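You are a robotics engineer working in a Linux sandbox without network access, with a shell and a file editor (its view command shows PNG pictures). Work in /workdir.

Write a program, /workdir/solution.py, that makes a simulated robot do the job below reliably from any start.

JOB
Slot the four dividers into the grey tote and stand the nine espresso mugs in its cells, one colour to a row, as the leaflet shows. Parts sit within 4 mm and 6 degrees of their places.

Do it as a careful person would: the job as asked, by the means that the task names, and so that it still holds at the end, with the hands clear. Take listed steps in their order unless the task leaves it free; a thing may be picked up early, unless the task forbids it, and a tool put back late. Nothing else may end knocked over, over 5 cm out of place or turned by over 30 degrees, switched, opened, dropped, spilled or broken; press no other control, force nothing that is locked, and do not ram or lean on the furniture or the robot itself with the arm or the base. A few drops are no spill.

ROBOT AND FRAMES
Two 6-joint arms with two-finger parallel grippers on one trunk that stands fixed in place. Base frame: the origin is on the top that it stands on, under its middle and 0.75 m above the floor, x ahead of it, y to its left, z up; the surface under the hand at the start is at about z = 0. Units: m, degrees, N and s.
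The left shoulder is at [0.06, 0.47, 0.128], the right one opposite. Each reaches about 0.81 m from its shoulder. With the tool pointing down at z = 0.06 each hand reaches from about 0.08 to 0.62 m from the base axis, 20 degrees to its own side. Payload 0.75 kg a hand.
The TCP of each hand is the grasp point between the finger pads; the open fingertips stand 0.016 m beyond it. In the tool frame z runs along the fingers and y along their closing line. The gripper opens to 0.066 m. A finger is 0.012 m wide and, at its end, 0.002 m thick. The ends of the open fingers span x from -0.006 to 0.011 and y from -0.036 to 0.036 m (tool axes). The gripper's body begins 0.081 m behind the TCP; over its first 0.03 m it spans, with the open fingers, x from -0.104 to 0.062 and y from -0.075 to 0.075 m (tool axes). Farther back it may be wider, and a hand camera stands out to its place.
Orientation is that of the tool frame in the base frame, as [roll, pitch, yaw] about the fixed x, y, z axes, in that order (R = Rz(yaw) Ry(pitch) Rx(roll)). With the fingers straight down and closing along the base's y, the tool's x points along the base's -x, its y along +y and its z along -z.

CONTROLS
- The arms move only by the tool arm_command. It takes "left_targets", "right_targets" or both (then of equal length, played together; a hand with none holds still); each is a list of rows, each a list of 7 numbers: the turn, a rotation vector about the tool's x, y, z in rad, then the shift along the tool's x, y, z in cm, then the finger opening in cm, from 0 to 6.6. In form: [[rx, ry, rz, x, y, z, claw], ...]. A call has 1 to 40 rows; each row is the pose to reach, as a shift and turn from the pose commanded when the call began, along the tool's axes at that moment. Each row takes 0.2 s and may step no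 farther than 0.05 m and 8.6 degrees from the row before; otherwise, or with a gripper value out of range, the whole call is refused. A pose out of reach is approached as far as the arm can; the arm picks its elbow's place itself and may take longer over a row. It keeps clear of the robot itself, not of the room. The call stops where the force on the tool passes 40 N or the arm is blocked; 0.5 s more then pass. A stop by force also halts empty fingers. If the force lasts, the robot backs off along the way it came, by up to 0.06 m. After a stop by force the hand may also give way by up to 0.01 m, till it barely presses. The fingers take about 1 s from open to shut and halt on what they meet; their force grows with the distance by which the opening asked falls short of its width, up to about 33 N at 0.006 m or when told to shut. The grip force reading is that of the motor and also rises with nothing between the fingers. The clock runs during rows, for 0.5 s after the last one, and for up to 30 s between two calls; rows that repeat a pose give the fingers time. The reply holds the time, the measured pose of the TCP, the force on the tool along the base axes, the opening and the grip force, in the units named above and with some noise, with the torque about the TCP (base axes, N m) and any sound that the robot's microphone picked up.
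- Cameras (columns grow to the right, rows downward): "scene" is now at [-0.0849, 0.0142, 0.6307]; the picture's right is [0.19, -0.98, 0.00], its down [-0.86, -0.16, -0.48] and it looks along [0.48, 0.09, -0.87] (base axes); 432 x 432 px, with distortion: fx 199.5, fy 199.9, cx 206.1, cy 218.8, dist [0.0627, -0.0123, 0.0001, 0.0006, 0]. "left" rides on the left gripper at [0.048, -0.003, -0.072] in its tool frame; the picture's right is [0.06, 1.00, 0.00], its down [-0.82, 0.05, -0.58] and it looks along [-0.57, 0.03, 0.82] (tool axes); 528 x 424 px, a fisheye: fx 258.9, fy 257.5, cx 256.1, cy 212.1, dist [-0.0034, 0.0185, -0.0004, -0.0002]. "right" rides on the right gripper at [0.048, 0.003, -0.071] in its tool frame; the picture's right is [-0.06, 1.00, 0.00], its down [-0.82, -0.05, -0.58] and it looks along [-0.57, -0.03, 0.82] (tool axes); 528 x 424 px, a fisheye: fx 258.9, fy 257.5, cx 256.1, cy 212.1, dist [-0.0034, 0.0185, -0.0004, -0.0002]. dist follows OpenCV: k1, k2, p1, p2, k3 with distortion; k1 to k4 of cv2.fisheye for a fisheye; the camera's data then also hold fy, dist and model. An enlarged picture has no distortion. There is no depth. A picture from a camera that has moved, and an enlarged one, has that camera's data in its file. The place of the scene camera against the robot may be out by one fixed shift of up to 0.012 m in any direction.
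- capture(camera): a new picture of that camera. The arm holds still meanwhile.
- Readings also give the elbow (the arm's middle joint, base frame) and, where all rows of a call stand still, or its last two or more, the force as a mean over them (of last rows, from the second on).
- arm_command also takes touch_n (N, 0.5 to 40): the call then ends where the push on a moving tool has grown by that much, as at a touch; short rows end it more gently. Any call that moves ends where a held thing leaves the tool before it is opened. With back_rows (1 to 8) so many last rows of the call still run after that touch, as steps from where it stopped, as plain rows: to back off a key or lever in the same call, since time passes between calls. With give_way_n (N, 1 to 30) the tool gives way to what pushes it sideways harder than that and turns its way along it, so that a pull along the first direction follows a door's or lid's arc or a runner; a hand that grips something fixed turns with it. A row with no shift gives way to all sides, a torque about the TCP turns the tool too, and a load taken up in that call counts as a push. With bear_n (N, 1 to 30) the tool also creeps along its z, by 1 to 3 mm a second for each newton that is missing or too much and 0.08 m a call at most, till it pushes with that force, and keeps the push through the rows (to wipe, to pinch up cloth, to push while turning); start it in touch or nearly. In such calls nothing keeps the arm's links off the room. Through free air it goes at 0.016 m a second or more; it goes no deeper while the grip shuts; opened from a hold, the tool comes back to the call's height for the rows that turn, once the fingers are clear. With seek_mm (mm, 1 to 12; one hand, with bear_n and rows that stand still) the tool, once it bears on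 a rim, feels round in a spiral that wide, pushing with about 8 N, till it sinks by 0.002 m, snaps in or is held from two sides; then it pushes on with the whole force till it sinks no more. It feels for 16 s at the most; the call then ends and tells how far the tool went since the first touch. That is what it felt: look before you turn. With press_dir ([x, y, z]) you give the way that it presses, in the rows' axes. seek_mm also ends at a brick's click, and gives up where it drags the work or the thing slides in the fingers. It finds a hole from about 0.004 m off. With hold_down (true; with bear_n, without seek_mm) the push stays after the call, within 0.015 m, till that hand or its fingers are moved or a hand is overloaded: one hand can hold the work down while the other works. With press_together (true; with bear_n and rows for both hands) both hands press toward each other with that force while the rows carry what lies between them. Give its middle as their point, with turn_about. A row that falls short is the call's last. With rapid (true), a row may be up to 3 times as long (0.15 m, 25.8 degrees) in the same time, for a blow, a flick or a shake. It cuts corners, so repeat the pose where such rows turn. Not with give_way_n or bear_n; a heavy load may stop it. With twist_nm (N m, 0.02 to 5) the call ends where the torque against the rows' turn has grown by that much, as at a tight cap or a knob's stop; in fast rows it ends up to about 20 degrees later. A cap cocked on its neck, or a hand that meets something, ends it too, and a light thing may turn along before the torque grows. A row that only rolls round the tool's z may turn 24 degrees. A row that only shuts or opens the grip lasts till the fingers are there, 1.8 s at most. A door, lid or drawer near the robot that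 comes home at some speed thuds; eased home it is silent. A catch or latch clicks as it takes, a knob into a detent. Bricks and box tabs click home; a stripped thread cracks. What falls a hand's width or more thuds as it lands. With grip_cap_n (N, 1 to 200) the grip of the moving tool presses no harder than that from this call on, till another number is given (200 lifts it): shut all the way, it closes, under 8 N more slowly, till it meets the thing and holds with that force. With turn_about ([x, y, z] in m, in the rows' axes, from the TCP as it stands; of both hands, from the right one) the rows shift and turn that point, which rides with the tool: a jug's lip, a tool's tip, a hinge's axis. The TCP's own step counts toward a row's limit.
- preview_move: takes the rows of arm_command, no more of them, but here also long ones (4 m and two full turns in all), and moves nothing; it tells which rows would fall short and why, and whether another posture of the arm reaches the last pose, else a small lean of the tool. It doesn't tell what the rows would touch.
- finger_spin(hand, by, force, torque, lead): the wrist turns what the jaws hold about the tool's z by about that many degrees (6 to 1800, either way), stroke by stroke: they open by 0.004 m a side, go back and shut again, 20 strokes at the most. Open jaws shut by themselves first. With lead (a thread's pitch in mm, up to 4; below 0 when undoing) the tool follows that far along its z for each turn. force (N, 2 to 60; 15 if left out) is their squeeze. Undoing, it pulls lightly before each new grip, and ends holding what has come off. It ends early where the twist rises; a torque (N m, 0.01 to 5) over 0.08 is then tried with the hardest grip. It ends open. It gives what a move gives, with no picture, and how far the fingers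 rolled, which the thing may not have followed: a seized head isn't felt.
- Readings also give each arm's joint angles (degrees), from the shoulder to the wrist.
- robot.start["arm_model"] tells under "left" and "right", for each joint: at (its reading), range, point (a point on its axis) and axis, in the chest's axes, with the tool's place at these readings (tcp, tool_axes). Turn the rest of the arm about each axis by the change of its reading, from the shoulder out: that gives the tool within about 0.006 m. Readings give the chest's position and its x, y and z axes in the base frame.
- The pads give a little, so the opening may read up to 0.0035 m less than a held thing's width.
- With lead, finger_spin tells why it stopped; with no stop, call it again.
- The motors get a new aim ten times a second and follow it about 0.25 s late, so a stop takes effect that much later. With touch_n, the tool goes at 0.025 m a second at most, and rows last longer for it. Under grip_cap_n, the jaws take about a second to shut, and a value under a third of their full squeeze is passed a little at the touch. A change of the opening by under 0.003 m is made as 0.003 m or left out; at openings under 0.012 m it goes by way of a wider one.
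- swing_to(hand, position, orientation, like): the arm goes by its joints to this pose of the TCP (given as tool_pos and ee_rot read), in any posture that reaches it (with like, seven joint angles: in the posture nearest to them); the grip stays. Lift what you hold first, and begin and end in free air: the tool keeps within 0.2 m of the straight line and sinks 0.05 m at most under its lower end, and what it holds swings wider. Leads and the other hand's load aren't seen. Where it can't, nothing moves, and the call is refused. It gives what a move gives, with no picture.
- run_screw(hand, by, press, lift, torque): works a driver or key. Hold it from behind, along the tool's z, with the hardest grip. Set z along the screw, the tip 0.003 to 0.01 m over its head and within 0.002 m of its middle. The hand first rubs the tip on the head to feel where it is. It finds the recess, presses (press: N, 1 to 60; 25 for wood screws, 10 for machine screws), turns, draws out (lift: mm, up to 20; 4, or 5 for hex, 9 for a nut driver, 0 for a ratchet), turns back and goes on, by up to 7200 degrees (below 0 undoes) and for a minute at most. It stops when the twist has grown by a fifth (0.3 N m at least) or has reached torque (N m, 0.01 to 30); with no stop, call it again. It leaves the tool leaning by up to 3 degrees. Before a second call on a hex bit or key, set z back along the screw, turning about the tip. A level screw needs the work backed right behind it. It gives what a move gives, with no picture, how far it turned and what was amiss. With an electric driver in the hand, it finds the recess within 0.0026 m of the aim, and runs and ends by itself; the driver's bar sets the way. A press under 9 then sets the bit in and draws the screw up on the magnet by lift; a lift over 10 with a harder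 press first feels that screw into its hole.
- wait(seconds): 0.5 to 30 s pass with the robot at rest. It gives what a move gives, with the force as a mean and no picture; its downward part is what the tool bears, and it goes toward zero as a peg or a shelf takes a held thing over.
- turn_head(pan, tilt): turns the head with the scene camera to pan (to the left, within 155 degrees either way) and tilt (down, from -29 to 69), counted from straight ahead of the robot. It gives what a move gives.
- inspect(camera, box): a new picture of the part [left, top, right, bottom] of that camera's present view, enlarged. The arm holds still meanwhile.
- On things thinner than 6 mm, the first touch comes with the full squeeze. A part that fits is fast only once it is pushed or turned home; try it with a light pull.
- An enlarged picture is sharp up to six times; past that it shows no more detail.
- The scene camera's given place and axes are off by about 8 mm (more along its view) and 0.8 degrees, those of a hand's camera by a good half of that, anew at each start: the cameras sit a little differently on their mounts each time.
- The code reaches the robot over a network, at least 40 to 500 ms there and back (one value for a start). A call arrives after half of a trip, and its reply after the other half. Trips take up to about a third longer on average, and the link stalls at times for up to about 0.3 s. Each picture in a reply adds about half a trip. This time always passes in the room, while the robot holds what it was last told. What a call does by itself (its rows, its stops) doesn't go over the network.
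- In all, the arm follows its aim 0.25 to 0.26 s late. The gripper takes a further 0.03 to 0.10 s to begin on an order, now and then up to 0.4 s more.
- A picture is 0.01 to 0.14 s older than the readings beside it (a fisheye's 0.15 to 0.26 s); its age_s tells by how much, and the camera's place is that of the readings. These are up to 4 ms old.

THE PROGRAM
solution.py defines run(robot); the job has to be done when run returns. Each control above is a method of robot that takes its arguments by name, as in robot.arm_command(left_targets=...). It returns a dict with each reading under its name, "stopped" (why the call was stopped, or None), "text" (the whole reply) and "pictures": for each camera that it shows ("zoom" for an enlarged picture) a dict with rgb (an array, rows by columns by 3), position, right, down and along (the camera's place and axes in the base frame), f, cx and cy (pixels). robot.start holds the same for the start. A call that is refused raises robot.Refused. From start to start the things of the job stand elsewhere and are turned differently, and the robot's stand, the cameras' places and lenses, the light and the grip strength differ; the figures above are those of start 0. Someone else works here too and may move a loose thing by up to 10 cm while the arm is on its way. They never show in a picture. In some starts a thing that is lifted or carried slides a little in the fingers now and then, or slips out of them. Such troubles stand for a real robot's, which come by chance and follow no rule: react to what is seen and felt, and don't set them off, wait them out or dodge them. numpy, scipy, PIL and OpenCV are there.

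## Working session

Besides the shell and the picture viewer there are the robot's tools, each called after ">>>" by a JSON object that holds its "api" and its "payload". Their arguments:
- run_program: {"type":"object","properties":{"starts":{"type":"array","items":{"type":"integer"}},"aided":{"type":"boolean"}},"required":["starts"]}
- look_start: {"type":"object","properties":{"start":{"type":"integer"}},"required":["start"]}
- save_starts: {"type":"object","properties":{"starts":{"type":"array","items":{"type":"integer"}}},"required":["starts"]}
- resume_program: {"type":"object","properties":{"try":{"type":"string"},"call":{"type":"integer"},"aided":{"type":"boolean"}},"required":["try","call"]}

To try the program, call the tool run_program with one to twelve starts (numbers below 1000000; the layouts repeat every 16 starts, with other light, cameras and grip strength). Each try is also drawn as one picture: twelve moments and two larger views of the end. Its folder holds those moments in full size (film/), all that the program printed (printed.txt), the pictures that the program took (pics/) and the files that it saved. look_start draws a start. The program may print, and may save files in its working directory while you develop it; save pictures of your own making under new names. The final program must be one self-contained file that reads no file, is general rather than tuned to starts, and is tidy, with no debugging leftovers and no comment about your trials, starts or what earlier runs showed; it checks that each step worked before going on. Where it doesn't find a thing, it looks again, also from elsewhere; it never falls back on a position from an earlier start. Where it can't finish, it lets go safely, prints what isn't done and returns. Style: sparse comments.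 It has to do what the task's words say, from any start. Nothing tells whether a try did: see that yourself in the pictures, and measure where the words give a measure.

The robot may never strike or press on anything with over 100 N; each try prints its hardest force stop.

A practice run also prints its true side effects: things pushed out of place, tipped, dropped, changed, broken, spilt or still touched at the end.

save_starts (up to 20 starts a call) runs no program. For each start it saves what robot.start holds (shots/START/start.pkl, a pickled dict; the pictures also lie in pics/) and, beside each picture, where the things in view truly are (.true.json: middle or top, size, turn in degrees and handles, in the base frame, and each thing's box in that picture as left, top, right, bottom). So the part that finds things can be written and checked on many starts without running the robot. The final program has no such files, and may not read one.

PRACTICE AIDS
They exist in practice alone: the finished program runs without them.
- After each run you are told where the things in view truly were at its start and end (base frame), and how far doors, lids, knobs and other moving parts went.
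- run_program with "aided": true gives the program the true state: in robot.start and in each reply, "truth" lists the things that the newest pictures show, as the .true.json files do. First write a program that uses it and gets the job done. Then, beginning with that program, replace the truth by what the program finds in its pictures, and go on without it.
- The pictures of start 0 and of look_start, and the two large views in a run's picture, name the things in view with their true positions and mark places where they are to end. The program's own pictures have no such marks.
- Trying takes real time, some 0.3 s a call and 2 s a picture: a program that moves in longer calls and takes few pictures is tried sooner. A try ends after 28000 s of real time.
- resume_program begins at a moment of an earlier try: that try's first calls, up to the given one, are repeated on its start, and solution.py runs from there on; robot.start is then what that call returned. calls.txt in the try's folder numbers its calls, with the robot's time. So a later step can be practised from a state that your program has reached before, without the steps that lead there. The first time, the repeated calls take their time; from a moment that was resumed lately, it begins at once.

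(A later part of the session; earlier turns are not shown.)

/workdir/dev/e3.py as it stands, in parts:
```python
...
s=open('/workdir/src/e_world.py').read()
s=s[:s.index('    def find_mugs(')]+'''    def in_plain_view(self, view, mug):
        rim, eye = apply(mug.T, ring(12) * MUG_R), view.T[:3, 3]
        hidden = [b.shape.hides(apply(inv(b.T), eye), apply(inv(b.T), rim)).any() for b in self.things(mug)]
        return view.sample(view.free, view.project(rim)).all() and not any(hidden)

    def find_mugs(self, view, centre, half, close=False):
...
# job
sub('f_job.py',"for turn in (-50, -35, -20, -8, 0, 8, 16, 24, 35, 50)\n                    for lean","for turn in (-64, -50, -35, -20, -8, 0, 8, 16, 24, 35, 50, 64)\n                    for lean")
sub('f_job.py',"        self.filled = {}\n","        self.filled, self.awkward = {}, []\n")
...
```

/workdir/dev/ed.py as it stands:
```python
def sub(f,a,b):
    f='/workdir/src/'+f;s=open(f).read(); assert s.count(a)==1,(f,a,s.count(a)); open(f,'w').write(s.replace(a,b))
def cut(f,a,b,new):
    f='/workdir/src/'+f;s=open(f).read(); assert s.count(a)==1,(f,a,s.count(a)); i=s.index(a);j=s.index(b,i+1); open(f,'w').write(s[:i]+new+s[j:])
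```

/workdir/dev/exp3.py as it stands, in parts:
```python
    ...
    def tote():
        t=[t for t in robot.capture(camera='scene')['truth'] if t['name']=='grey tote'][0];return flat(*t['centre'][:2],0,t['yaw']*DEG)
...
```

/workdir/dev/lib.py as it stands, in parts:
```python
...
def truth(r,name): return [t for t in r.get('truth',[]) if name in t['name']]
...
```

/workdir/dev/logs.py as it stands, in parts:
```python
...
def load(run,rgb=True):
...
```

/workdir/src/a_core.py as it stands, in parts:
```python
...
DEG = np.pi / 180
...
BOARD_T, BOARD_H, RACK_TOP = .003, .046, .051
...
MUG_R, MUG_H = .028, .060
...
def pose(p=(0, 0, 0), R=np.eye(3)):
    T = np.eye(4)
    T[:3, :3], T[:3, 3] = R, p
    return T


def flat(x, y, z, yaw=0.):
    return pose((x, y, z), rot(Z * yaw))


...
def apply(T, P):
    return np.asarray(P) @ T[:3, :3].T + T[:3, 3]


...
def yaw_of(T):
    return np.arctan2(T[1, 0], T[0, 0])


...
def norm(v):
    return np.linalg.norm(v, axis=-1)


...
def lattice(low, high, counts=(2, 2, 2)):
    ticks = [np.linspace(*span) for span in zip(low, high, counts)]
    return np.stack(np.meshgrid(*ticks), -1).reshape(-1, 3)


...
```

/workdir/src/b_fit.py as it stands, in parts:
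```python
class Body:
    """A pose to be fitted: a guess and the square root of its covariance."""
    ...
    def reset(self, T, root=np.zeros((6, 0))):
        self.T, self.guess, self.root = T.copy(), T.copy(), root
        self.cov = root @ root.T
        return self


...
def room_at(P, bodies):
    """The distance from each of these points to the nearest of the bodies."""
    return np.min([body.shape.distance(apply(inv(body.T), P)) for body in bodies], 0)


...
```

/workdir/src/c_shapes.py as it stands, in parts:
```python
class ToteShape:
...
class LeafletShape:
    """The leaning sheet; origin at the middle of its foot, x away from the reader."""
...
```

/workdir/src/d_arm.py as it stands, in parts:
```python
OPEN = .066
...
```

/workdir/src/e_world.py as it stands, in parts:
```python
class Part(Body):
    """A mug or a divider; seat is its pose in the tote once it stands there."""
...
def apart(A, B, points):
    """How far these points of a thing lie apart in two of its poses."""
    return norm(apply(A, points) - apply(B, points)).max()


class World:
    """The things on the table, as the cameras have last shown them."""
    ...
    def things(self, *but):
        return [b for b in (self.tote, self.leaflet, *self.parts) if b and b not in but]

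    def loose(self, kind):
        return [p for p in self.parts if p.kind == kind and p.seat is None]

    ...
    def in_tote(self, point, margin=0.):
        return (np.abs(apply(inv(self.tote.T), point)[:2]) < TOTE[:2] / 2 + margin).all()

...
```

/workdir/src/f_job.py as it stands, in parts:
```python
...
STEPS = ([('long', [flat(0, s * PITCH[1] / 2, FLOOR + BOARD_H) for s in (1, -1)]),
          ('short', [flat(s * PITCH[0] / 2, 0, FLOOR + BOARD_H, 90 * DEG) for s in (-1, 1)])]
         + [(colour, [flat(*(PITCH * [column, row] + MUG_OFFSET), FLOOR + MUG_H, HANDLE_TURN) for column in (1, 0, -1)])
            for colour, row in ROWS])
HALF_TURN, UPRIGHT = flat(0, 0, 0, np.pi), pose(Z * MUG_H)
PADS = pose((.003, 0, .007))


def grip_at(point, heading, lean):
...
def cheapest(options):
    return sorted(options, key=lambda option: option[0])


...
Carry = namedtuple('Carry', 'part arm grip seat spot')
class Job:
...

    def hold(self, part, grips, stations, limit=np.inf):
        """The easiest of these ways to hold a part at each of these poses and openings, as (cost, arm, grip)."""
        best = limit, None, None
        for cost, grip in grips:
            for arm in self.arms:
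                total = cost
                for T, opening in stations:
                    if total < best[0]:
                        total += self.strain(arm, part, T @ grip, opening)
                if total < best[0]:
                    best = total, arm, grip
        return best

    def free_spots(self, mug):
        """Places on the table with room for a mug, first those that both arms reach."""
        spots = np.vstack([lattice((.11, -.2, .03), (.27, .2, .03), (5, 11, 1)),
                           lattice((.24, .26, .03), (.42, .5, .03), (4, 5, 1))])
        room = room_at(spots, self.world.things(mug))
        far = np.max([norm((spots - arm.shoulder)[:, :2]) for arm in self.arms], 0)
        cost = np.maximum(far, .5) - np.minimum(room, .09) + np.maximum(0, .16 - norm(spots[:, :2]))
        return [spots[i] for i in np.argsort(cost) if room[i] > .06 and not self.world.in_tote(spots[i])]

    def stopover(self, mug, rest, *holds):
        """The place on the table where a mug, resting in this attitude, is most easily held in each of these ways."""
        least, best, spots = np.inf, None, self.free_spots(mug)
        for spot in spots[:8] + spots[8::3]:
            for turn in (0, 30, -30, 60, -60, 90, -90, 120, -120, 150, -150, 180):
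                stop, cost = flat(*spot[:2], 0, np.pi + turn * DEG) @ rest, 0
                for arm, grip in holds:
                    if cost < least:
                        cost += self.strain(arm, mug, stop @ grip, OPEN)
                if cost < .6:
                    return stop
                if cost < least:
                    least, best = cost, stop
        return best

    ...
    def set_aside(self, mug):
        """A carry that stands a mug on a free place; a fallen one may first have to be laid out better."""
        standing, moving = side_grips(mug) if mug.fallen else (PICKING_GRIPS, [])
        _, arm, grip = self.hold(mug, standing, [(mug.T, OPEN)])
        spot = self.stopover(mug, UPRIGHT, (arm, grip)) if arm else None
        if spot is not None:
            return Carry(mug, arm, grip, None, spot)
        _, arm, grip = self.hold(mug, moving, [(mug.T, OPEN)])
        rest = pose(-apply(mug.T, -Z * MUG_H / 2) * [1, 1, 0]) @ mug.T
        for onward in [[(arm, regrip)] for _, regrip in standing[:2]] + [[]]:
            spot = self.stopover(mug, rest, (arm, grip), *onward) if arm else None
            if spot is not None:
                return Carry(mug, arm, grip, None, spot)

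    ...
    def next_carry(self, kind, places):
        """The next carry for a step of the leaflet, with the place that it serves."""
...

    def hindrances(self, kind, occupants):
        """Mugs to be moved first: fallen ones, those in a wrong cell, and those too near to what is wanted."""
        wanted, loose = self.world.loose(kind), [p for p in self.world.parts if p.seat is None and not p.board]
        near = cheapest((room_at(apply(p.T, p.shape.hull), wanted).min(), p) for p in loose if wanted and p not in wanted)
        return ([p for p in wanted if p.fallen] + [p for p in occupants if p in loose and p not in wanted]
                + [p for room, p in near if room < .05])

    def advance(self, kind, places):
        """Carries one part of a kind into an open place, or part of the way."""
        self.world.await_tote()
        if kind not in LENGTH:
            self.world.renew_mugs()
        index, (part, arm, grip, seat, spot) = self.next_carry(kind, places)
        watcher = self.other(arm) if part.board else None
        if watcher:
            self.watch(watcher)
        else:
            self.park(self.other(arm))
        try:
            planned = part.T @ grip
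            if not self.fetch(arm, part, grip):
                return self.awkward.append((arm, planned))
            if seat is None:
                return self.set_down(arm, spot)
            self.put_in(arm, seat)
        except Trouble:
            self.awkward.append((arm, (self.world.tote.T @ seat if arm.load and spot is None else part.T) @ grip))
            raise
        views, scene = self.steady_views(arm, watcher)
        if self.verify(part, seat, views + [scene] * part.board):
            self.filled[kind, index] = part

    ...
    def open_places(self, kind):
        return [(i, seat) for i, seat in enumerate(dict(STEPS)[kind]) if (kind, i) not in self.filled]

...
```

```bash
cd /workdir && grep -E "PLAN|TROUBLE|parts|VERIFY|check_all|tote now|no blue" runs/018_start58/out.txt | cut -c1-220; ls runs/018_start58 | head -20; cat dev/lib.py dev/logs.py
```

```text
  parts s(337,-247,0) s(337,-319,0) l(337,-283,0) l(338,-354,0) y(573,238,148) r(419,129,-52) b(358,244,-40) b(259,122,-40) y(117,1,-68) r(137,159,-44) b(510,353,148) r(333,411,-36) y(214,335,16)
[56 t=89] PLAN long 0 [ 337.3 -282.9] 0 right turn 0 lean 0 shift -3 final 0.0s
  VERIFY long True [0. 0. 0. 0. 0. 0.]
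[108 t=174] PLAN long 1 [ 340.4 -353. ] 0 right turn 0 lean 0 shift -3 final 0.0s
  VERIFY long True [0. 0. 0. 0. 0. 0.]
[157 t=252] PLAN short 0 [ 336. -252.] 0 right turn 0 lean 0 shift -3 final 0.0s
  VERIFY short True [-0.  0.  0.  0.  0.  0.]
[200 t=320] PLAN short 1 [ 335.5 -320. ] 0 right turn 0 lean 0 shift -3 final 0.0s
  [238] tote now [357.6 -89. ] -81.9
  VERIFY short True [0. 0. 0. 0. 0. 0.]
[258 t=400] PLAN blue 1 [259.4 121.9] -40 left turn 0 lean 31 shift -6 final 10.9s
  VERIFY blue True [-1.7 -0.5  0.   0.   0.   0.1]
[308 t=494] PLAN blue 2 [509.8 353. ] 148 left turn 0 lean 12 shift -4 final 5.6s
  VERIFY blue True [-0.9 -1.6  0.   0.   0.  -0.1]
TROUBLE [354] no blue part can be brought to its place
no blue part can be brought to its place
  parts y(566,238,156) r(413,127,-44) b(359,247,-40) y(117,1,-68) r(137,162,-44) r(333,411,-36) y(214,335,16)
TROUBLE [379] no blue part can be brought to its place
no blue part can be brought to its place
  parts y(566,238,156) r(413,127,-44) b(359,247,-40) y(117,1,-68) r(137,162,-44) r(333,411,-36) y(214,335,16)
TROUBLE [400] no blue part can be brought to its place
no blue part can be brought to its place
  parts y(566,238,156) r(413,127,-44) b(359,247,-40) y(117,1,-68) r(137,162,-44) r(333,411,-36) y(214,335,16)
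TROUBLE [421] no blue part can be brought to its place
no blue part can be brought to its place
  parts y(566,238,156) r(413,127,-44) b(359,247,-40) y(117,1,-68) r(137,162,-44) r(333,411,-36) y(214,335,16)
TROUBLE [442] no blue part can be brought to its place
no blue part can be brought to its place
  parts y(566,238,156) r(413,127,-44) b(359,247,-40) y(117,1,-68) r(137,162,-44) r(333,411,-36) y(214,335,16)
TROUBLE [463] no blue part can be brought to its place
no blue part can be brought to its place
  parts y(566,238,156) r(413,127,-44) b(359,247,-40) y(117,1,-68) r(137,162,-44) r(333,411,-36) y(214,335,16)
TROUBLE [484] no blue part can be brought to its place
no blue part can be brought to its place
  parts y(566,238,156) r(413,127,-44) b(359,247,-40) y(117,1,-68) r(137,162,-44) r(333,411,-36) y(214,335,16)
TROUBLE [505] no blue part can be brought to its place
no blue part can be brought to its place
  parts y(566,238,156) r(413,127,-44) b(359,247,-40) y(117,1,-68) r(137,162,-44) r(333,411,-36) y(214,335,16)
TROUBLE [526] no blue part can be brought to its place
no blue part can be brought to its place
  parts y(566,238,156) r(413,127,-44) b(359,247,-40) y(117,1,-68) r(137,162,-44) r(333,411,-36) y(214,335,16)
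[547 t=598] PLAN yellow 0 [116.5   0.8] -68 right turn 16 lean 0 shift -3 final 1.2s
  VERIFY yellow True [ 0.7 -1.1  0.   0.   0.   0. ]
[586 t=796] PLAN yellow 1 [214.3 335. ] 16 left turn 8 lean 31 shift -6 final 1.0s
  VERIFY yellow True [-0.7 -0.7  0.   0.   0.  -0.1]
[636 t=879] PLAN yellow 2 [566.5 237.8] 156 left turn -0 lean -12 shift -1 stage [150.   0.] 0.6s
[664 t=932] PLAN yellow 2 [150.   0.] 180 right turn 8 lean 0 shift -3 final 1.0s
  VERIFY yellow True [ 0.8 -0.5  0.   0.   0.   0.2]
[718 t=1018] PLAN red 0 [137.4 162.3] -44 left turn 0 lean 0 shift -3 stage [150.   0.] 2.5s
[750 t=1086] PLAN red 0 [150.   0.] 180 right turn 16 lean 0 shift -3 final 2.1s
  VERIFY red True [ 0.2 -2.1  0.   0.   0.   0.1]
[792 t=1156] PLAN red 1 [413.4 127.1] -44 left turn 16 lean 22 shift -5 final 2.1s
  VERIFY red True [-0.1 -0.   0.   0.   0.   0.1]
[830 t=1225] PLAN red 2 [329.4 407.4] -36 left turn 8 lean 0 shift -3 final 1.3s
  VERIFY red True [ 0.1 -0.   0.   0.   0.  -1.9]
[873 t=1321] check_all
  VERIFY blue True [-2.  -1.5  0.   0.   0.  -2.2]
  VERIFY blue True [-1.  -2.5  0.   0.   0.  -0.1]
  VERIFY yellow True [-0.6 -1.5  0.   0.   0.   0. ]
  VERIFY yellow True [-1.2 -1.7  0.   0.   0.  -1.7]
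  VERIFY yellow True [ 0.8 -1.4  0.   0.   0.   0.2]
  VERIFY red True [-1.1 -1.9  0.   0.   0.   0.2]
  VERIFY red True [-0.6 -0.3  0.   0.   0.  -0.9]
  VERIFY red True [-0.  -0.2  0.   0.   0.  -2.2]
[893 t=1354] PLAN blue 0 [358.2 244.1] -40 left turn -8 lean 0 shift -3 stage [150.   0.] 0.7s
[923 t=1413] PLAN blue 0 [150.   0.] 180 right turn 8 lean 0 shift -3 final 0.5s
  VERIFY blue True [1.9 0.1 0.  0.  0.  0. ]
[954 t=1476] check_all
  VERIFY blue True [ 2.1 -1.1  0.   0.   0.   0. ]
  VERIFY blue True [-1.4 -1.3  0.   0.   0.  -4.3]
  VERIFY blue True [-0.9 -2.6  0.   0.   0.  -0.1]
  VERIFY yellow True [ 0.5 -1.8  0.   0.   0.   0. ]
  VERIFY yellow True [-0.4 -1.4  0.   0.   0.  -2.2]
  VERIFY yellow True [ 1.  -1.3  0.   0.   0.   0.2]
  VERIFY red True [-0.5 -2.   0.   0.   0.  -0.4]
  VERIFY red True [-0.2 -0.2  0.   0.   0.  -1.7]
  VERIFY red True [ 0.1 -0.   0.   0.   0.  -2.3]
calls.txt
film
film.png
log.pkl
out.txt
pics
printed.txt
solution.py
import sys,glob,pickle,json,time
for f in sorted(glob.glob('/workdir/src/*.py')): exec(compile(open(f).read(),f,'exec'))
from logs import load,sheet
np.set_printoptions(precision=2,suppress=True,linewidth=200)
def draw(view,bodies,others=(),scale=1,mask=True):
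    im=cv2.resize(view.rgb,None,fx=scale,fy=scale,interpolation=cv2.INTER_CUBIC)
    if mask:
        cs,_=cv2.findContours(cv2.resize(view.free,None,fx=scale,fy=scale,interpolation=0),cv2.RETR_LIST,cv2.CHAIN_APPROX_SIMPLE);cv2.drawContours(im,cs,-1,(0,120,255),1)
    for b in bodies:
        m=Matches(view,b,list(bodies)+list(others),0)
        if not m.count: continue
        w=(m.score*np.exp(-.5*(m.place/(1.5*m.noise[:,None]))**2)).max(1)
        for u,k in zip(m.uv,w):
            cv2.circle(im,tuple(int(x) for x in ((u+.5)*scale-.5)*16),16,(0,255,0) if k>.3 else (255,0,255),-1,cv2.LINE_AA,4)
    return im
def tw(d): return np.r_[d[:3]*1e3,d[3:]/DEG]
def truth(r,name): return [t for t in r.get('truth',[]) if name in t['name']]
def rd(r,side): return pose(r[side+'_tool_pos'],Rotation.from_euler('xyz',r[side+'_ee_rot'],degrees=True).as_matrix())
import pickle,glob,cv2,os,json,numpy as np
def load(run,rgb=True):
    d=run if os.path.isdir(run) else glob.glob(f'/workdir/runs/{run}*')[0]
    out=[];f=open(d+'/log.pkl','rb')
    while True:
        try: out.append(pickle.load(f))
        except (EOFError,pickle.UnpicklingError): break
    pics=sorted(glob.glob(d+'/pics/*.png'),key=lambda p:int(os.path.basename(p).split('_')[0]))
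    first=os.path.basename(pics[0]).split('_')[0]
    st=[p for p in pics if os.path.basename(p).startswith(first+'_')];rest=pics[len(st):];k=0
    for name,kw,r in out:
        for c,p in r.get('pictures',{}).items():
            if name=='start': p['file']=[x for x in st if c in os.path.basename(x)][0]
            else: p['file']=rest[k];k+=1
            if rgb: p['rgb']=np.ascontiguousarray(cv2.imread(p['file'])[:,:,::-1])
    return out
def sheet(ims,name,cols=3,size=None):
    if size: ims=[cv2.resize(i,(size,int(size*i.shape[0]/i.shape[1])),interpolation=cv2.INTER_AREA) for i in ims]
    H=max(i.shape[0] for i in ims);W=max(i.shape[1] for i in ims)
    ims=[cv2.copyMakeBorder(np.ascontiguousarray(i),0,H-i.shape[0],0,W-i.shape[1],0) for i in ims]
    while len(ims)%cols: ims.append(ims[0]*0)
    cv2.imwrite(f'/workdir/tmp/{name}.png',np.vstack([np.hstack(ims[k:k+cols]) for k in range(0,len(ims),cols)])[:,:,::-1])
```

View /workdir/runs/018_start58/film.png

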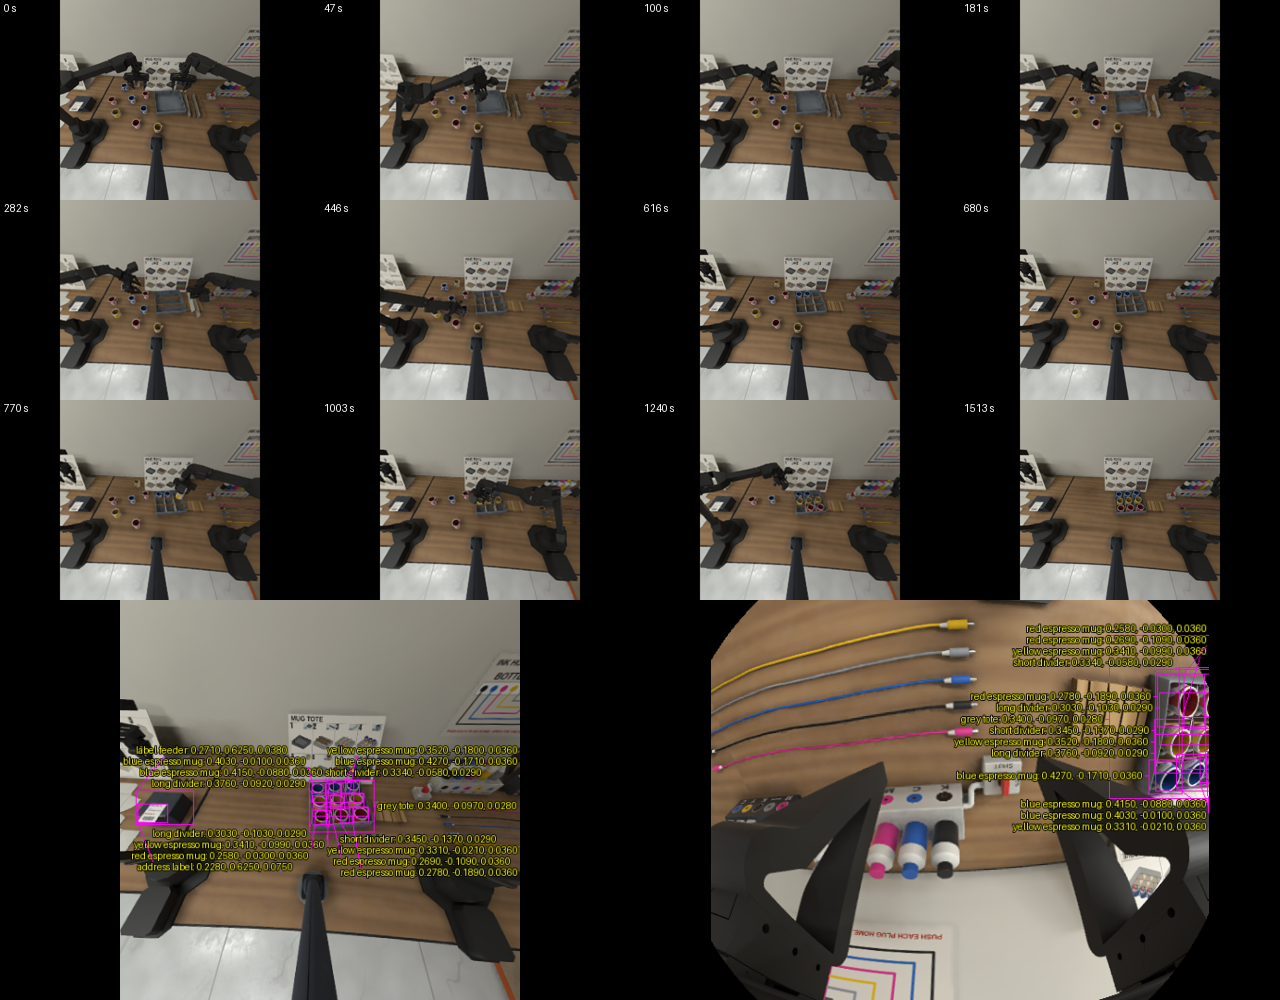

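```bash
cd /workdir; sed -n 1,200p src/c_shapes.py
```

```text
class ToteShape:
    ROUND = .0015

    def edges(self, eye):
        rows = []
        for axis, across in ((0, 1), (1, 0)):
            half = np.eye(3)[across] * (TOTE[across] / 2 - .007)
            for out in np.eye(3)[axis] * [[1], [-1]]:
                mid = out * (TOTE[axis] / 2 - self.ROUND)
                if eye @ out < TOTE[axis] / 2:
                    mid, side = mid + Z * (TOTE[2] - self.ROUND), out + Z
                else:
                    mid, side = mid + Z * self.ROUND, out - Z
                rows.append(line(mid - half, mid + half, side, BLUISH, self.ROUND))
        return np.vstack(rows)

    def walls(self):
        for axis in (0, 1):
            for sign in (1, -1):
                low, high = TOTE * [-.5, -.5, 0], TOTE * [.5, .5, 1]
                low[axis], high[axis] = sorted((sign * TOTE[axis] / 2, sign * (TOTE[axis] / 2 - WALL)))
                yield low, high

    def hides(self, eye, P):
        return np.any([behind_box(eye, P, *wall) for wall in self.walls()], 0)

    def distance(self, P):
        return np.min([outside_box(P, *wall) for wall in self.walls()], 0)


class BoardShape:
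    CHAMFER, NOTCH = .003, .002

    def __init__(self, kind):
        self.kind, self.half = kind, LENGTH[kind] / 2
        self.notch = PITCH[0 if kind == 'long' else 1] / 2
        self.cue = np.array([-1.3, 0, .7]) if kind == 'long' else BRIGHT
        self.box = (-self.half, -BOARD_T / 2, -BOARD_H), (self.half, BOARD_T / 2, 0)
        self.hull = lattice(*self.box, (12, 1, 2)) * [1, 0, 1]

    def edges(self, eye):
        near = Y * np.copysign(BOARD_T / 2, eye[1])
        end, mouth, low = self.half - self.CHAMFER, self.NOTCH + self.CHAMFER, -Z * BOARD_H
        whole = [(-end, end)]
        parts = [(-end, -self.notch - mouth), (mouth - self.notch, self.notch - mouth), (self.notch + mouth, end)]
        top, bottom = (parts, whole) if self.kind == 'long' else (whole, parts)
        facing, astride = abs(eye[1]) / norm(eye) > .12, abs(eye[1]) < BOARD_T / 2
        rows = [line(X * a - near, X * b - near, -near, self.cue, step=.004) for a, b in top]
        if facing or astride:
            rows += [line(X * a + near, X * b + near, near, self.cue, weight=.5, step=.004) for a, b in top]
        if not astride:
            rows += [line(X * a + near + low, X * b + near + low, near - Z * .001, ANY if facing else self.cue,
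                          weight=.6) for a, b in bottom]
        for s in (1, -1):
            tip, drop = s * X * self.half - Z * self.CHAMFER, low + 2 * Z * self.CHAMFER
            if facing:
                p = tip + (-near if s * eye[0] > self.half else near)
                rows.append(line(p, p + drop, s * X, ANY, step=.003))
                z = (-.005, -.021) if self.kind == 'long' else (-.025, -.041)
                for t in (1, -1):
                    p = X * (s * self.notch + t * self.NOTCH)
                    p = p + (-near if t * (p[0] - eye[0]) > 0 else near)
                    rows.append(line(p + Z * z[0], p + Z * z[1], -t * X, ANY, step=.004, weight=.6))
            else:
                if s * eye[0] > self.half + .02:
                    rows += [line(tip + d, tip + d + drop, d, self.cue, step=.004) for d in (near, -near)]
                    tip = tip + drop
                rows.append(line(tip - near / 2, tip + near / 2, s * X - Z * (s * eye[0] > self.half + .02) * 2,
                                 self.cue, weight=2))
        return np.vstack(rows)

    def hides(self, eye, P):
        return behind_box(eye, P, *self.box)

    def distance(self, P):
        return outside_box(P, *self.box)


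def ring(n):
    a = (np.arange(n) + .5) * 2 * np.pi / n
    return np.c_[np.cos(a), np.sin(a), 0 * a]


class MugShape:
    INNER, OUTER, LIP, FOOT, BOTTOM = .0235, .028, .0005, -.0573, -.0536
    HANDLE_AT, HANDLE_SIZE, HANDLE_R = np.array([.0312, 0, -.029]), np.array([.0111, 0, .0178]), .0034
    HANDLE_BOX = (0, -.004, -.05), (.046, .004, -.009)
    hull = np.vstack([ring(8) * MUG_R, ring(8) * MUG_R - Z * MUG_H, [.045, 0, -.04]])

    def __init__(self, *drawn):
        self.drawn = drawn or ('rings', 'handle')

    def handle_line(self, n):
        a = np.linspace(-.9, 1.25, n)[:, None]
        return (self.HANDLE_AT + (X * np.cos(a) + Z * np.sin(a)) * self.HANDLE_SIZE,
                unit((Z * np.cos(a) - X * np.sin(a)) * self.HANDLE_SIZE))

    def rings(self, eye):
        out = ring(40)
        along, near = np.cross(Z, out), out @ eye > MUG_R + .004
        foot = (near & (out[:, 0] < .9)) | (eye[2] < -MUG_H)
        rows = [edge(out[foot] * MUG_R + Z * self.FOOT, along[foot], out[foot], ANY, weight=.4)]
        if eye[2] < .012:
            return rows + [edge(out[near] * self.OUTER + Z * self.LIP, along[near], Z, ANY, .001)]
        bottom = out * self.INNER + Z * self.BOTTOM
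        shows = norm(bottom + (eye - bottom) * self.BOTTOM / (self.BOTTOM - eye[2])) < self.INNER - .002
        return rows + [edge(out * self.INNER + Z * self.LIP, along, -out, BRIGHT),
                       edge(out * self.OUTER + Z * self.LIP, along, out, BRIGHT, weight=.7),
                       edge(bottom[shows], along[shows], out[shows], DARK, weight=.7)]

    def sides(self, eye):
        turn = np.arccos(min(1, MUG_R / norm(eye[:2])))
        outs = [rot(Z * a) @ unit(eye * [1, 1, 0]) for a in (turn, -turn)]
        return [line(out * MUG_R, out * MUG_R + Z * self.FOOT, out, ANY, step=.004) for out in outs]

    def handle(self, eye):
        P, along = self.handle_line(12)
        seen = ~self.hides(eye, P, .002)
        side = np.cross(along, eye - P)[seen]
        return [edge(P[seen], along[seen], s * side, WHITISH, self.HANDLE_R) for s in (1, -1)]

    def edges(self, eye):
        return np.vstack([rows for name in self.drawn for rows in getattr(self, name)(eye)])

    def paintwork(self):
        """Points on the mug, their normals, and whether each is coloured rather than white."""
        out, depth = np.repeat(ring(36), 9, 0), np.tile(np.linspace(.005, .053, 9), 36)
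        turn = np.arccos(out[:, 0]) / DEG
        oval = np.hypot((turn - 101) / 57, (depth - .029) / .025)
        coloured = (turn > 27) & (oval > 1.08)
        plain = coloured | (turn < 17) | (np.abs(oval - .78) < .12)
        faces = [(r, 0, 1, True) for r in (.012, .019)] + [(.026, 0, 1, False)]
        faces += [(r, -MUG_H, -1, False) for r in (.01, .018, .024)]
        parts = [((out * MUG_R - Z * depth[:, None])[plain], out[plain], coloured[plain])]
        parts += [(ring(14) * r + Z * z, np.tile(Z * up, (14, 1)), [inside] * 14) for r, z, up, inside in faces]
        return map(np.concatenate, zip(*parts))

    def hides(self, eye, P, margin=.0005):
        d = eye - P
        dz = np.where(np.abs(d[:, 2]) < 1e-9, 1e-9, d[:, 2])
        t = np.sort(np.clip((np.array([[-MUG_H], [0]]) - P[:, 2]) / dz, 0, 1), 0)
        closest = np.clip(-(P * d)[:, :2].sum(1) / np.maximum((d[:, :2] ** 2).sum(1), 1e-12), *t)
        return (t[1] > t[0]) & (norm((P + d * closest[:, None])[:, :2]) < MUG_R + margin)

    def distance(self, P):
        body = outside_box(np.c_[norm(P[:, :2]), P[:, 2]], (-MUG_R, -MUG_H), (MUG_R, 0))
        return np.minimum(body, outside_box(P, *self.HANDLE_BOX))


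class LeafletShape:
    """The leaning sheet; origin at the middle of its foot, x away from the reader."""
    HALF, TOP = .21, np.array([.153, 0, .265])

    def edges(self, eye):
        a, b = Y * self.HALF, -Y * self.HALF
        return np.vstack([line(a, b, -self.TOP, WHITISH, step=.015),
                          line(a + self.TOP, b + self.TOP, self.TOP, BRIGHT, step=.015, weight=.5)]
                         + [line(p, p + self.TOP, p, BRIGHT, step=.008) for p in (a, b)])

    def hides(self, eye, P):
        return np.zeros(len(P), bool)

    def distance(self, P):
        face = P @ unit(np.cross(self.TOP, Y))
        return np.maximum(face, outside_box(P, (0, -self.HALF, 0), (.2, self.HALF, self.TOP[2]))) - .004


class FingerShape:
    """Outline of both fingers in the tool frame, as the hand camera sees it."""
    LINES = (((9.1, 1.5, 14), (17.6, 18.4, -27), X, .002), ((4.2, 0, 16), (-2.6, 0, 16), Z - Y, .001),
             ((-2.1, 0, 13), (-19.3, 4.2, -42), -X - Y, .003))
    TIP = [[9.5, 0, 16], [9.5, 1.5, 16], [-2.5, 0, 16], [-2.5, 1.5, 16], [-23, 4, -53], [-23, 24, -53],
           [21, 24, -42], [21, 4, -42]]
    ROOT = [[x, y, z] for x, z in ((27, -45), (26, -57), (21, -72), (-23, -53), (-23, -81)) for y in (4, 25)]

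    def __init__(self, opening):
        self.opening = opening

    def place(self, mm, sign):
        return (np.array(mm) / 1000 + Y * self.opening / 2) * [1, sign, 1]

    def edges(self, eye):
        return np.vstack([line(self.place(a, s), self.place(b, s), out * [1, s, 1], DARK, step=step)
                          for a, b, out, step in self.LINES for s in (1, -1)])

    def solids(self):
        return [self.place(part, s) for part in (self.TIP, self.ROOT) for s in (1, -1)]

    def cloud(self):
        mm = []
        for z in (16, 12, 8, 4, 0, -6, -12, -20, -30, -42, -57, -72):
            up = min(16 - z, 62)
            mm += [(x, y, z) for x in np.linspace(-3 - .3 * up, 9.5 + .2 * up, 3) for y in (0, 2 + .39 * up)]
        return np.vstack([self.place(mm, s) for s in (1, -1)])
```

```bash
cd /workdir/dev && cat > t60.py <<'E'
from lib import *
import re
for d in sorted(glob.glob('/workdir/runs/01[578]_*')):
    L=load(d,rgb=False)
    ts=[t for n,k,r in L for t in truth(r,'grey tote')]
    if not ts: continue
    a,b=ts[0],ts[-1]
    dd=np.array(b['centre'][:2])-a['centre'][:2]
    if norm(dd)>.003: print(d[-11:],np.array(a['centre'][:2])*1e3,a['yaw'],'->',dd*1e3,b['yaw']-a['yaw'])
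E
python3 t60.py; cat ed.py
```

```text
/015_start7 [383. -38.] -99.0 -> [ 0. -3.] 1.0
018_start48 [346. -48.] -85.0 -> [3. 5.] 0.0
018_start53 [379. -38.] 11.0 -> [2. 3.] -1.0
def sub(f,a,b):
    f='/workdir/src/'+f;s=open(f).read(); assert s.count(a)==1,(f,a,s.count(a)); open(f,'w').write(s.replace(a,b))
def cut(f,a,b,new):
    f='/workdir/src/'+f;s=open(f).read(); assert s.count(a)==1,(f,a,s.count(a)); i=s.index(a);j=s.index(b,i+1); open(f,'w').write(s[:i]+new+s[j:])
```

```bash
cd /workdir/dev && cat > e1.py <<'E'
from ed import *
sub('f_job.py','''    def hold(self, part, grips, stations, limit=np.inf):''','''    def hold(self, part, grips, stations, limit=np.inf, arms=None):''')
sub('f_job.py','''            for arm in self.arms:
                total = cost
''','''            for arm in arms or self.arms:
                total = cost
''')
cut('f_job.py','''    def free_spots(self, mug):''','''    def stopover(''','''    def remoteness(self, points):
        """The distance from the shoulder that is farther away."""
        return np.max([norm((points - arm.shoulder)[..., :2]) for arm in self.arms], 0)

    def free_spots(self, mug, shared):
        """Places on the table with room for a mug; those that both arms reach come first if shared, else last."""
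        spots = np.vstack([lattice((.11, -.2, .03), (.27, .2, .03), (5, 11, 1)),
                           lattice((.24, .26, .03), (.42, .5, .03), (4, 5, 1))])
        room, far = room_at(spots, self.world.things(mug)), self.remoteness(spots)
        cost = np.maximum(far, .5) if shared else -np.minimum(far, SHARED_REACH + .04)
        cost += np.maximum(0, .16 - norm(spots[:, :2])) - np.minimum(room, .09)
        return [spots[i] for i in np.argsort(cost) if room[i] > .06 and not self.world.in_tote(spots[i])]

''')
sub('f_job.py','''np.inf, None, self.free_spots(mug)
''','''np.inf, None, self.free_spots(mug, len(holds) > 1)
''')
sub('f_job.py','''        _, arm, grip = self.hold(mug, standing, [(mug.T, OPEN)])
        spot = self.stopover(mug, UPRIGHT, (arm, grip)) if arm else None
        if spot is not None:
            return Carry(mug, arm, grip, None, spot)
''','''        for arms in [self.arms] if mug.fallen else [self.arms[:1], self.arms[1:]]:
            _, arm, grip = self.hold(mug, standing, [(mug.T, OPEN)], arms=arms)
            spot = self.stopover(mug, UPRIGHT, (arm, grip)) if arm else None
            if spot is not None:
                return Carry(mug, arm, grip, None, spot)
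''')
cut('f_job.py','''    def hindrances(''','''    def advance(''','''    def hindrances(self, kind, occupants):
        """Mugs to be moved first: fallen, in a wrong cell, too near to what is wanted, or where hands change."""
        wanted = self.world.loose(kind)
        others = [p for p in self.world.parts if p.seat is None and not p.board and p not in wanted]
        near = cheapest((room_at(apply(p.T, p.shape.hull), wanted).min(), p) for p in others)
        between = cheapest((self.remoteness(p.T[:3, 3]), p) for p in others)
        return ([p for p in wanted if p.fallen] + [p for p in occupants if p in others]
                + [p for room, p in near if room < .05] + [p for far, p in between if far < SHARED_REACH])

''')
sub('f_job.py','''PADS = pose((.003, 0, .007))
''','''PADS = pose((.003, 0, .007))
SHARED_REACH = .64
''')
E
python3 e1.py && cat > tplan.py <<'E'
from lib import *
class R:
    def __init__(s,st): s.start=st
def world(i,seed):
    st=pickle.load(open(f'../shots/{i}/start.pkl','rb'));tr=json.load(open(f'../shots/{i}/pics/000_scene.true.json'))['things']
    j=Job(R(st));w=j.world;rng=np.random.default_rng(seed*100+i)
    w.leaflet=Body(flat(.54,-.02,0),shape=LeafletShape())
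    for t in tr:
        n=t['name'];c=np.array(t['centre']);y=t.get('yaw',0)*DEG
        if n=='grey tote': w.tote=Body(flat(*c[:2],0,y),shape=ToteShape())
        elif 'leaflet' in n: w.leaflet=Body(flat(c[0]-.0965,c[1],0,y+np.pi/2),shape=LeafletShape())
        elif 'divider' in n: w.parts.append(Part(flat(*c[:2],RACK_TOP,y),n.split()[0]))
        elif 'mug' in n: w.parts.append(Part(flat(*(c[:2]-.0085*np.array([np.cos(y),np.sin(y)])),MUG_H,y),n.split()[0]))
    if seed:
        for a in j.arms: a.error[6:8]=rng.normal(size=2)*[.012,.01]
        mugs=[p for p in w.parts if not p.board]
        for m in rng.choice(mugs,3,replace=False):
            for _ in range(50):
                T=flat(*(m.T[:3,3]+np.r_[rng.uniform(-.08,.08,2),0]),yaw_of(m.T)+rng.normal()*.5)
                if room_at(apply(T,m.shape.hull),w.things(m)).min()>.01 and not w.in_tote(T[:3,3]) and norm(T[:2,3])>.11 and min(norm((T[:3,3]-a.shoulder)[:2]) for a in j.arms)>.16: m.reset(T);break
    return j,w
for arg in sys.argv[1:]:
    i,seed=map(int,(arg+':0').split(':')[:2])
    j,w=world(i,seed)
    out=[];t0=time.time()
    j.search=lambda k:None
    for kind,_ in STEPS:
        for n in range(12):
            if not j.open_places(kind): break
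            try: k,c=j.next_carry(kind,j.open_places(kind))
            except Trouble as e: out.append(f'{kind}:FAIL'+str([(p.T[:2,3]*1e3).round().tolist() for p in w.loose(kind)]));break
            g=c.grip;final=c.spot is None
            if not c.part.board: out.append('%s%s%s'%(c.part.kind[0],'*' if k is None else k,'' if final else '>')+('' if final or k is not None else '(%.0f,%.0f)'%tuple(c.spot[:2,3]*1e3)))
            c.part.reset(w.tote.T@c.seat if final else c.spot)
            j.filled={a:p for a,p in j.filled.items() if p is not c.part}
            if final: c.part.seat=c.seat;j.filled[kind,k]=c.part
        else: out.append('LOOP')
    print(arg,' '.join(out),'%.0fs'%(time.time()-t0),flush=True)
E
export OMP_NUM_THREADS=1 OPENBLAS_NUM_THREADS=1
(timeout 560 python3 tplan.py 10:1 10:2 10:3 10:4 0:1 1:1 2:1 3:1 4:1 5:1 6:1 7:1 > ../tmp/p1.txt &
timeout 560 python3 tplan.py 10:5 10:6 10:7 8:1 9:1 11:1 12:1 13:1 14:1 15:1 10:8 > ../tmp/p2.txt; wait); cat ../tmp/p1.txt ../tmp/p2.txt
```

```text
10:1 b0 b1 b2 y0 y1 y2> y2 r0> r0 r1 r2 22s
10:2 b0 b1 b2 y0 y1 y2> y2 r0> r0 r1 r2 25s
10:3 b0 b1 b2 y0 y1 y2> y2 r0> r0 r1 r2 22s
10:4 b0 b1 b2 y0 y1 y2> y2 r0> r0 r1 r2 24s
0:1 b0> b0 b1 b2> b2 y0> y0 y1 y2 r0 r1 r2 20s
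1:1 b0 b1 b2 y0 y1 y2 r0 r1 r2 11s
2:1 b0 b1 b2 y0> y0 y1 y2 r0> r0 r1 r2> r2 14s
3:1 b0> b0 b1 b2 y0 y1 y2 r0 r1 r2 13s
4:1 b0 b1 b2 y0> y0 y1 y2 r0> r0 r1 r2 13s
5:1 b0 b1 b2 y0> y0 y1> y1 y2 r0> r0 r1> r1 r2> r2 18s
6:1 b0 b1 b2> b2 y0 y1> y1 y2 r0 r1 r2 17s
7:1 b0> b0 b1 b2> b2 y0 y1 y2 r0 r1 r2 11s
10:5 b0 b1 b2 y0 y1 y2> y2 r0> r0 r1 r2 22s
10:6 b0> b0 b1 b2 y0 y1 y2> y2 r0> r0 r1 r2 18s
10:7 b0 b1 b2 y0 y1 y2> y2 r0> r0 r1 r2 22s
8:1 b0 b1 b2 y0 y1 y2> y2 r0 r1 r2 16s
9:1 b0 b1 b2 y0> y0 y1 y2> y2 r0> r0 r1 r2 16s
11:1 b0> b0 b1 b2> b2 y0 y1 y2 r0 r1 r2 19s
12:1 b0> b0 b1 b2 y0> y0 y1> y1 y2> y2 r0> r0 r1> r1 r2> r2 22s
13:1 b0 b1 b2> b2 y0> y0 y1 y2 r0 r1 r2 12s
14:1 b0 b1 b2> b2 y0> y0 y1 y2> y2 r0 r1 r2 15s
15:1 b0 b1 b2 y0> y0 y1 y2 r0> r0 r1 r2 13s
10:8 b1 b2 y*>(420,500) b0> b0 y0> y0 y1 y2> y2 r0> r0 r1 r2 24s
```

```bash
cd /workdir && grep -n -B8 -A12 "lost sight" runs/018_start56/out.txt | cut -c1-200 | head -40; grep -h "tote_at_rest" runs/01[578]*/out.txt | awk '{split($3,a,":T"); split(a[2],b,"/"); if (b[1]<62) print b[1], b[2], $5,$6}' | sort -n | head -60 | column -c 200; grep -c "tote now" runs/01[578]*/out.txt | awk -F: '{s+=$2} END {print s, NR}'
```

```text
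465-  approach [-0.9  0.7  0.8 -0.  -0.   0.1]
466-    #360 see_held_mug v269:r91/111 | red(0.8 0.4)
467-    #361 measure_load v269:T46/67,s64/78,s73/41,l52/129,l0/0 | v269(2.5 0.5)
468-  miss 68 [0.2 1.3 7.3 0.5 1.7 7.3 0.4 1.8 7.5]
469-    #363 see_held_mug v271:r93/111 | red(0.0 0.1)
470-    #364 measure_load v271:T65/33,s73/83,s84/22,l57/67,l54/52 | v271(0.6 0.0)
471-  astray 0.42 [-1.2  0.9 21.5  0.2  0.   0.1]
472-    #365 tote_at_rest v274:T60/57 | Tote(0.3 0.1)
473:TROUBLE [603] lost sight of the tote
474:lost sight of the tote
475-[603 t=936] clear_hands
476-[604 t=940] set_down left 
477-    #372 see_held_mug v276:r90/111 | red(0.2 0.1)
478-[617 t=969] survey False
479-    #380 confirm_mug v279:M80/103 | MugS(6.7 0.0)
480-    #381 confirm_mug v279:M80/103 | MugS(6.3 0.0)
481-    #382 confirm_mug v279:M76/83 | MugS(5.5 0.0)
482-    #383 confirm_mug v279:M85/99 | MugS(1.3 0.0)
483-    #384 confirm_mug v279:M82/99 | MugS(7.1 0.0)
484-    #385 confirm_mug v279:M83/99 | MugS(6.9 0.0)
485-    #386 confirm_mug v279:M79/74 | MugS(7.7 0.0)
486-    #387 confirm_mug v280:M84/108 | MugS(1.0 0.0)
39 36bash: column: command not found
```

```bash
cd /workdir/dev && cat > t61.py <<'E'
from lib import *
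rows=[];moved=[]
for d in sorted(glob.glob('/workdir/runs/01[578]_*')):
    L=load(d,rgb=False)
    for n,k,r in L:
        if n=='note' and k['name']=='fit' and k['who']=='tote_at_rest':
            v,b=k['pairs'][0];o=k['objs'][b]
            rows.append((*k['res'][0],apart(o['T'],o['guess'],World.RIM)*1e3,int(d.split('start')[1]),k['n']))
a=np.array(rows);print(len(a))
for lo,hi in ((0,10),(10,25),(25,40),(40,60),(60,80),(80,100),(100,200)):
    m=a[(a[:,1]>=lo)&(a[:,1]<hi)]
    if len(m): print(lo,hi,len(m),'share',np.percentile(m[:,0],[0,1,5,50]),'move',np.percentile(m[:,2],[50,95,99,100]),(m[:,2]>1.5).sum())
print(a[a[:,0]<.62])
print(a[a[:,2]>1.5])
E
python3 t61.py
```

```text
4259
0 10 2 share [0. 0. 0. 0.] move [0. 0. 0. 0.] 0
10 25 35 share [0.79 0.8  0.83 0.89] move [0.65 2.65 3.55 4.  ] 4
25 40 57 share [0.74 0.75 0.77 0.84] move [0.67 1.2  2.12 3.15] 1
40 60 99 share [0.6  0.67 0.78 0.88] move [0.77 1.32 1.73 1.76] 2
60 80 363 share [0.61 0.66 0.77 0.89] move [0.65 1.3  1.5  2.89] 4
80 100 866 share [0.68 0.71 0.79 0.88] move [0.59 1.3  1.5  2.39] 10
100 200 2837 share [0.73 0.75 0.76 0.84] move [0.61 1.24 1.44 3.01] 22
[[  0.     0.     0.    39.   141.  ]
 [  0.61  63.     0.95  53.   255.  ]
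 [  0.     1.     0.    55.   146.  ]
 [  0.6   57.     0.48  56.   365.  ]]
[[  0.76  69.     1.68  10.   496.  ]
 [  0.87 110.     1.97  11.    50.  ]
 [  0.88  48.     1.73  11.   108.  ]
 [  0.92 104.     1.51  13.    93.  ]
 [  0.89 111.     1.51  13.   824.  ]
 [  0.87 101.     1.63  14.    70.  ]
 [  0.86  43.     1.76  14.   855.  ]
 [  0.77  98.     1.51  14.   870.  ]
 [  0.83 115.     1.55   2.    50.  ]
 [  0.85 103.     2.58   4.    90.  ]
 [  0.86  92.     1.5    7.    70.  ]
 [  0.87  92.     2.39   7.    80.  ]
 [  0.85 111.     2.34  33.   111.  ]
 [  0.85 120.     2.26  34.    72.  ]
 [  0.83 102.     1.87  36.   115.  ]
 [  0.9   85.     1.56  37.    74.  ]
 [  0.91 117.     1.78  38.    75.  ]
 [  0.9   22.     4.    38.   104.  ]
 [  0.91  25.     3.15  38.   106.  ]
 [  0.92 106.     1.77  38.   119.  ]
 [  0.85 111.     2.2   39.   114.  ]
 [  0.9   95.     1.52  44.   104.  ]
 [  0.87 116.     1.52  44.   117.  ]
 [  0.81 126.     1.88  46.    85.  ]
 [  0.9  111.     1.65  47.    82.  ]
 [  0.84 103.     1.84  47.   121.  ]
 [  0.89  71.     1.56  48.   102.  ]
 [  0.89  75.     1.86  48.   106.  ]
 [  0.9  102.     3.01  48.   122.  ]
 [  0.92  90.     1.93  50.    85.  ]
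 [  0.86 106.     1.63  50.   112.  ]
 [  0.92  86.     1.92  53.    75.  ]
 [  0.92  87.     2.05  53.    79.  ]
 [  0.9   23.     2.57  54.    93.  ]
 [  0.9   24.     2.69  54.    95.  ]
 [  0.9   24.     2.63  54.    97.  ]
 [  0.88 104.     2.54  54.   100.  ]
 [  0.91  69.     2.89  55.   107.  ]
 [  0.84 120.     1.72  56.    69.  ]
 [  0.85 112.     1.99  56.   114.  ]
 [  0.85 105.     1.84  58.   121.  ]
 [  0.9   92.     1.51  60.    95.  ]
 [  0.85  98.     2.39  62.    91.  ]]
```

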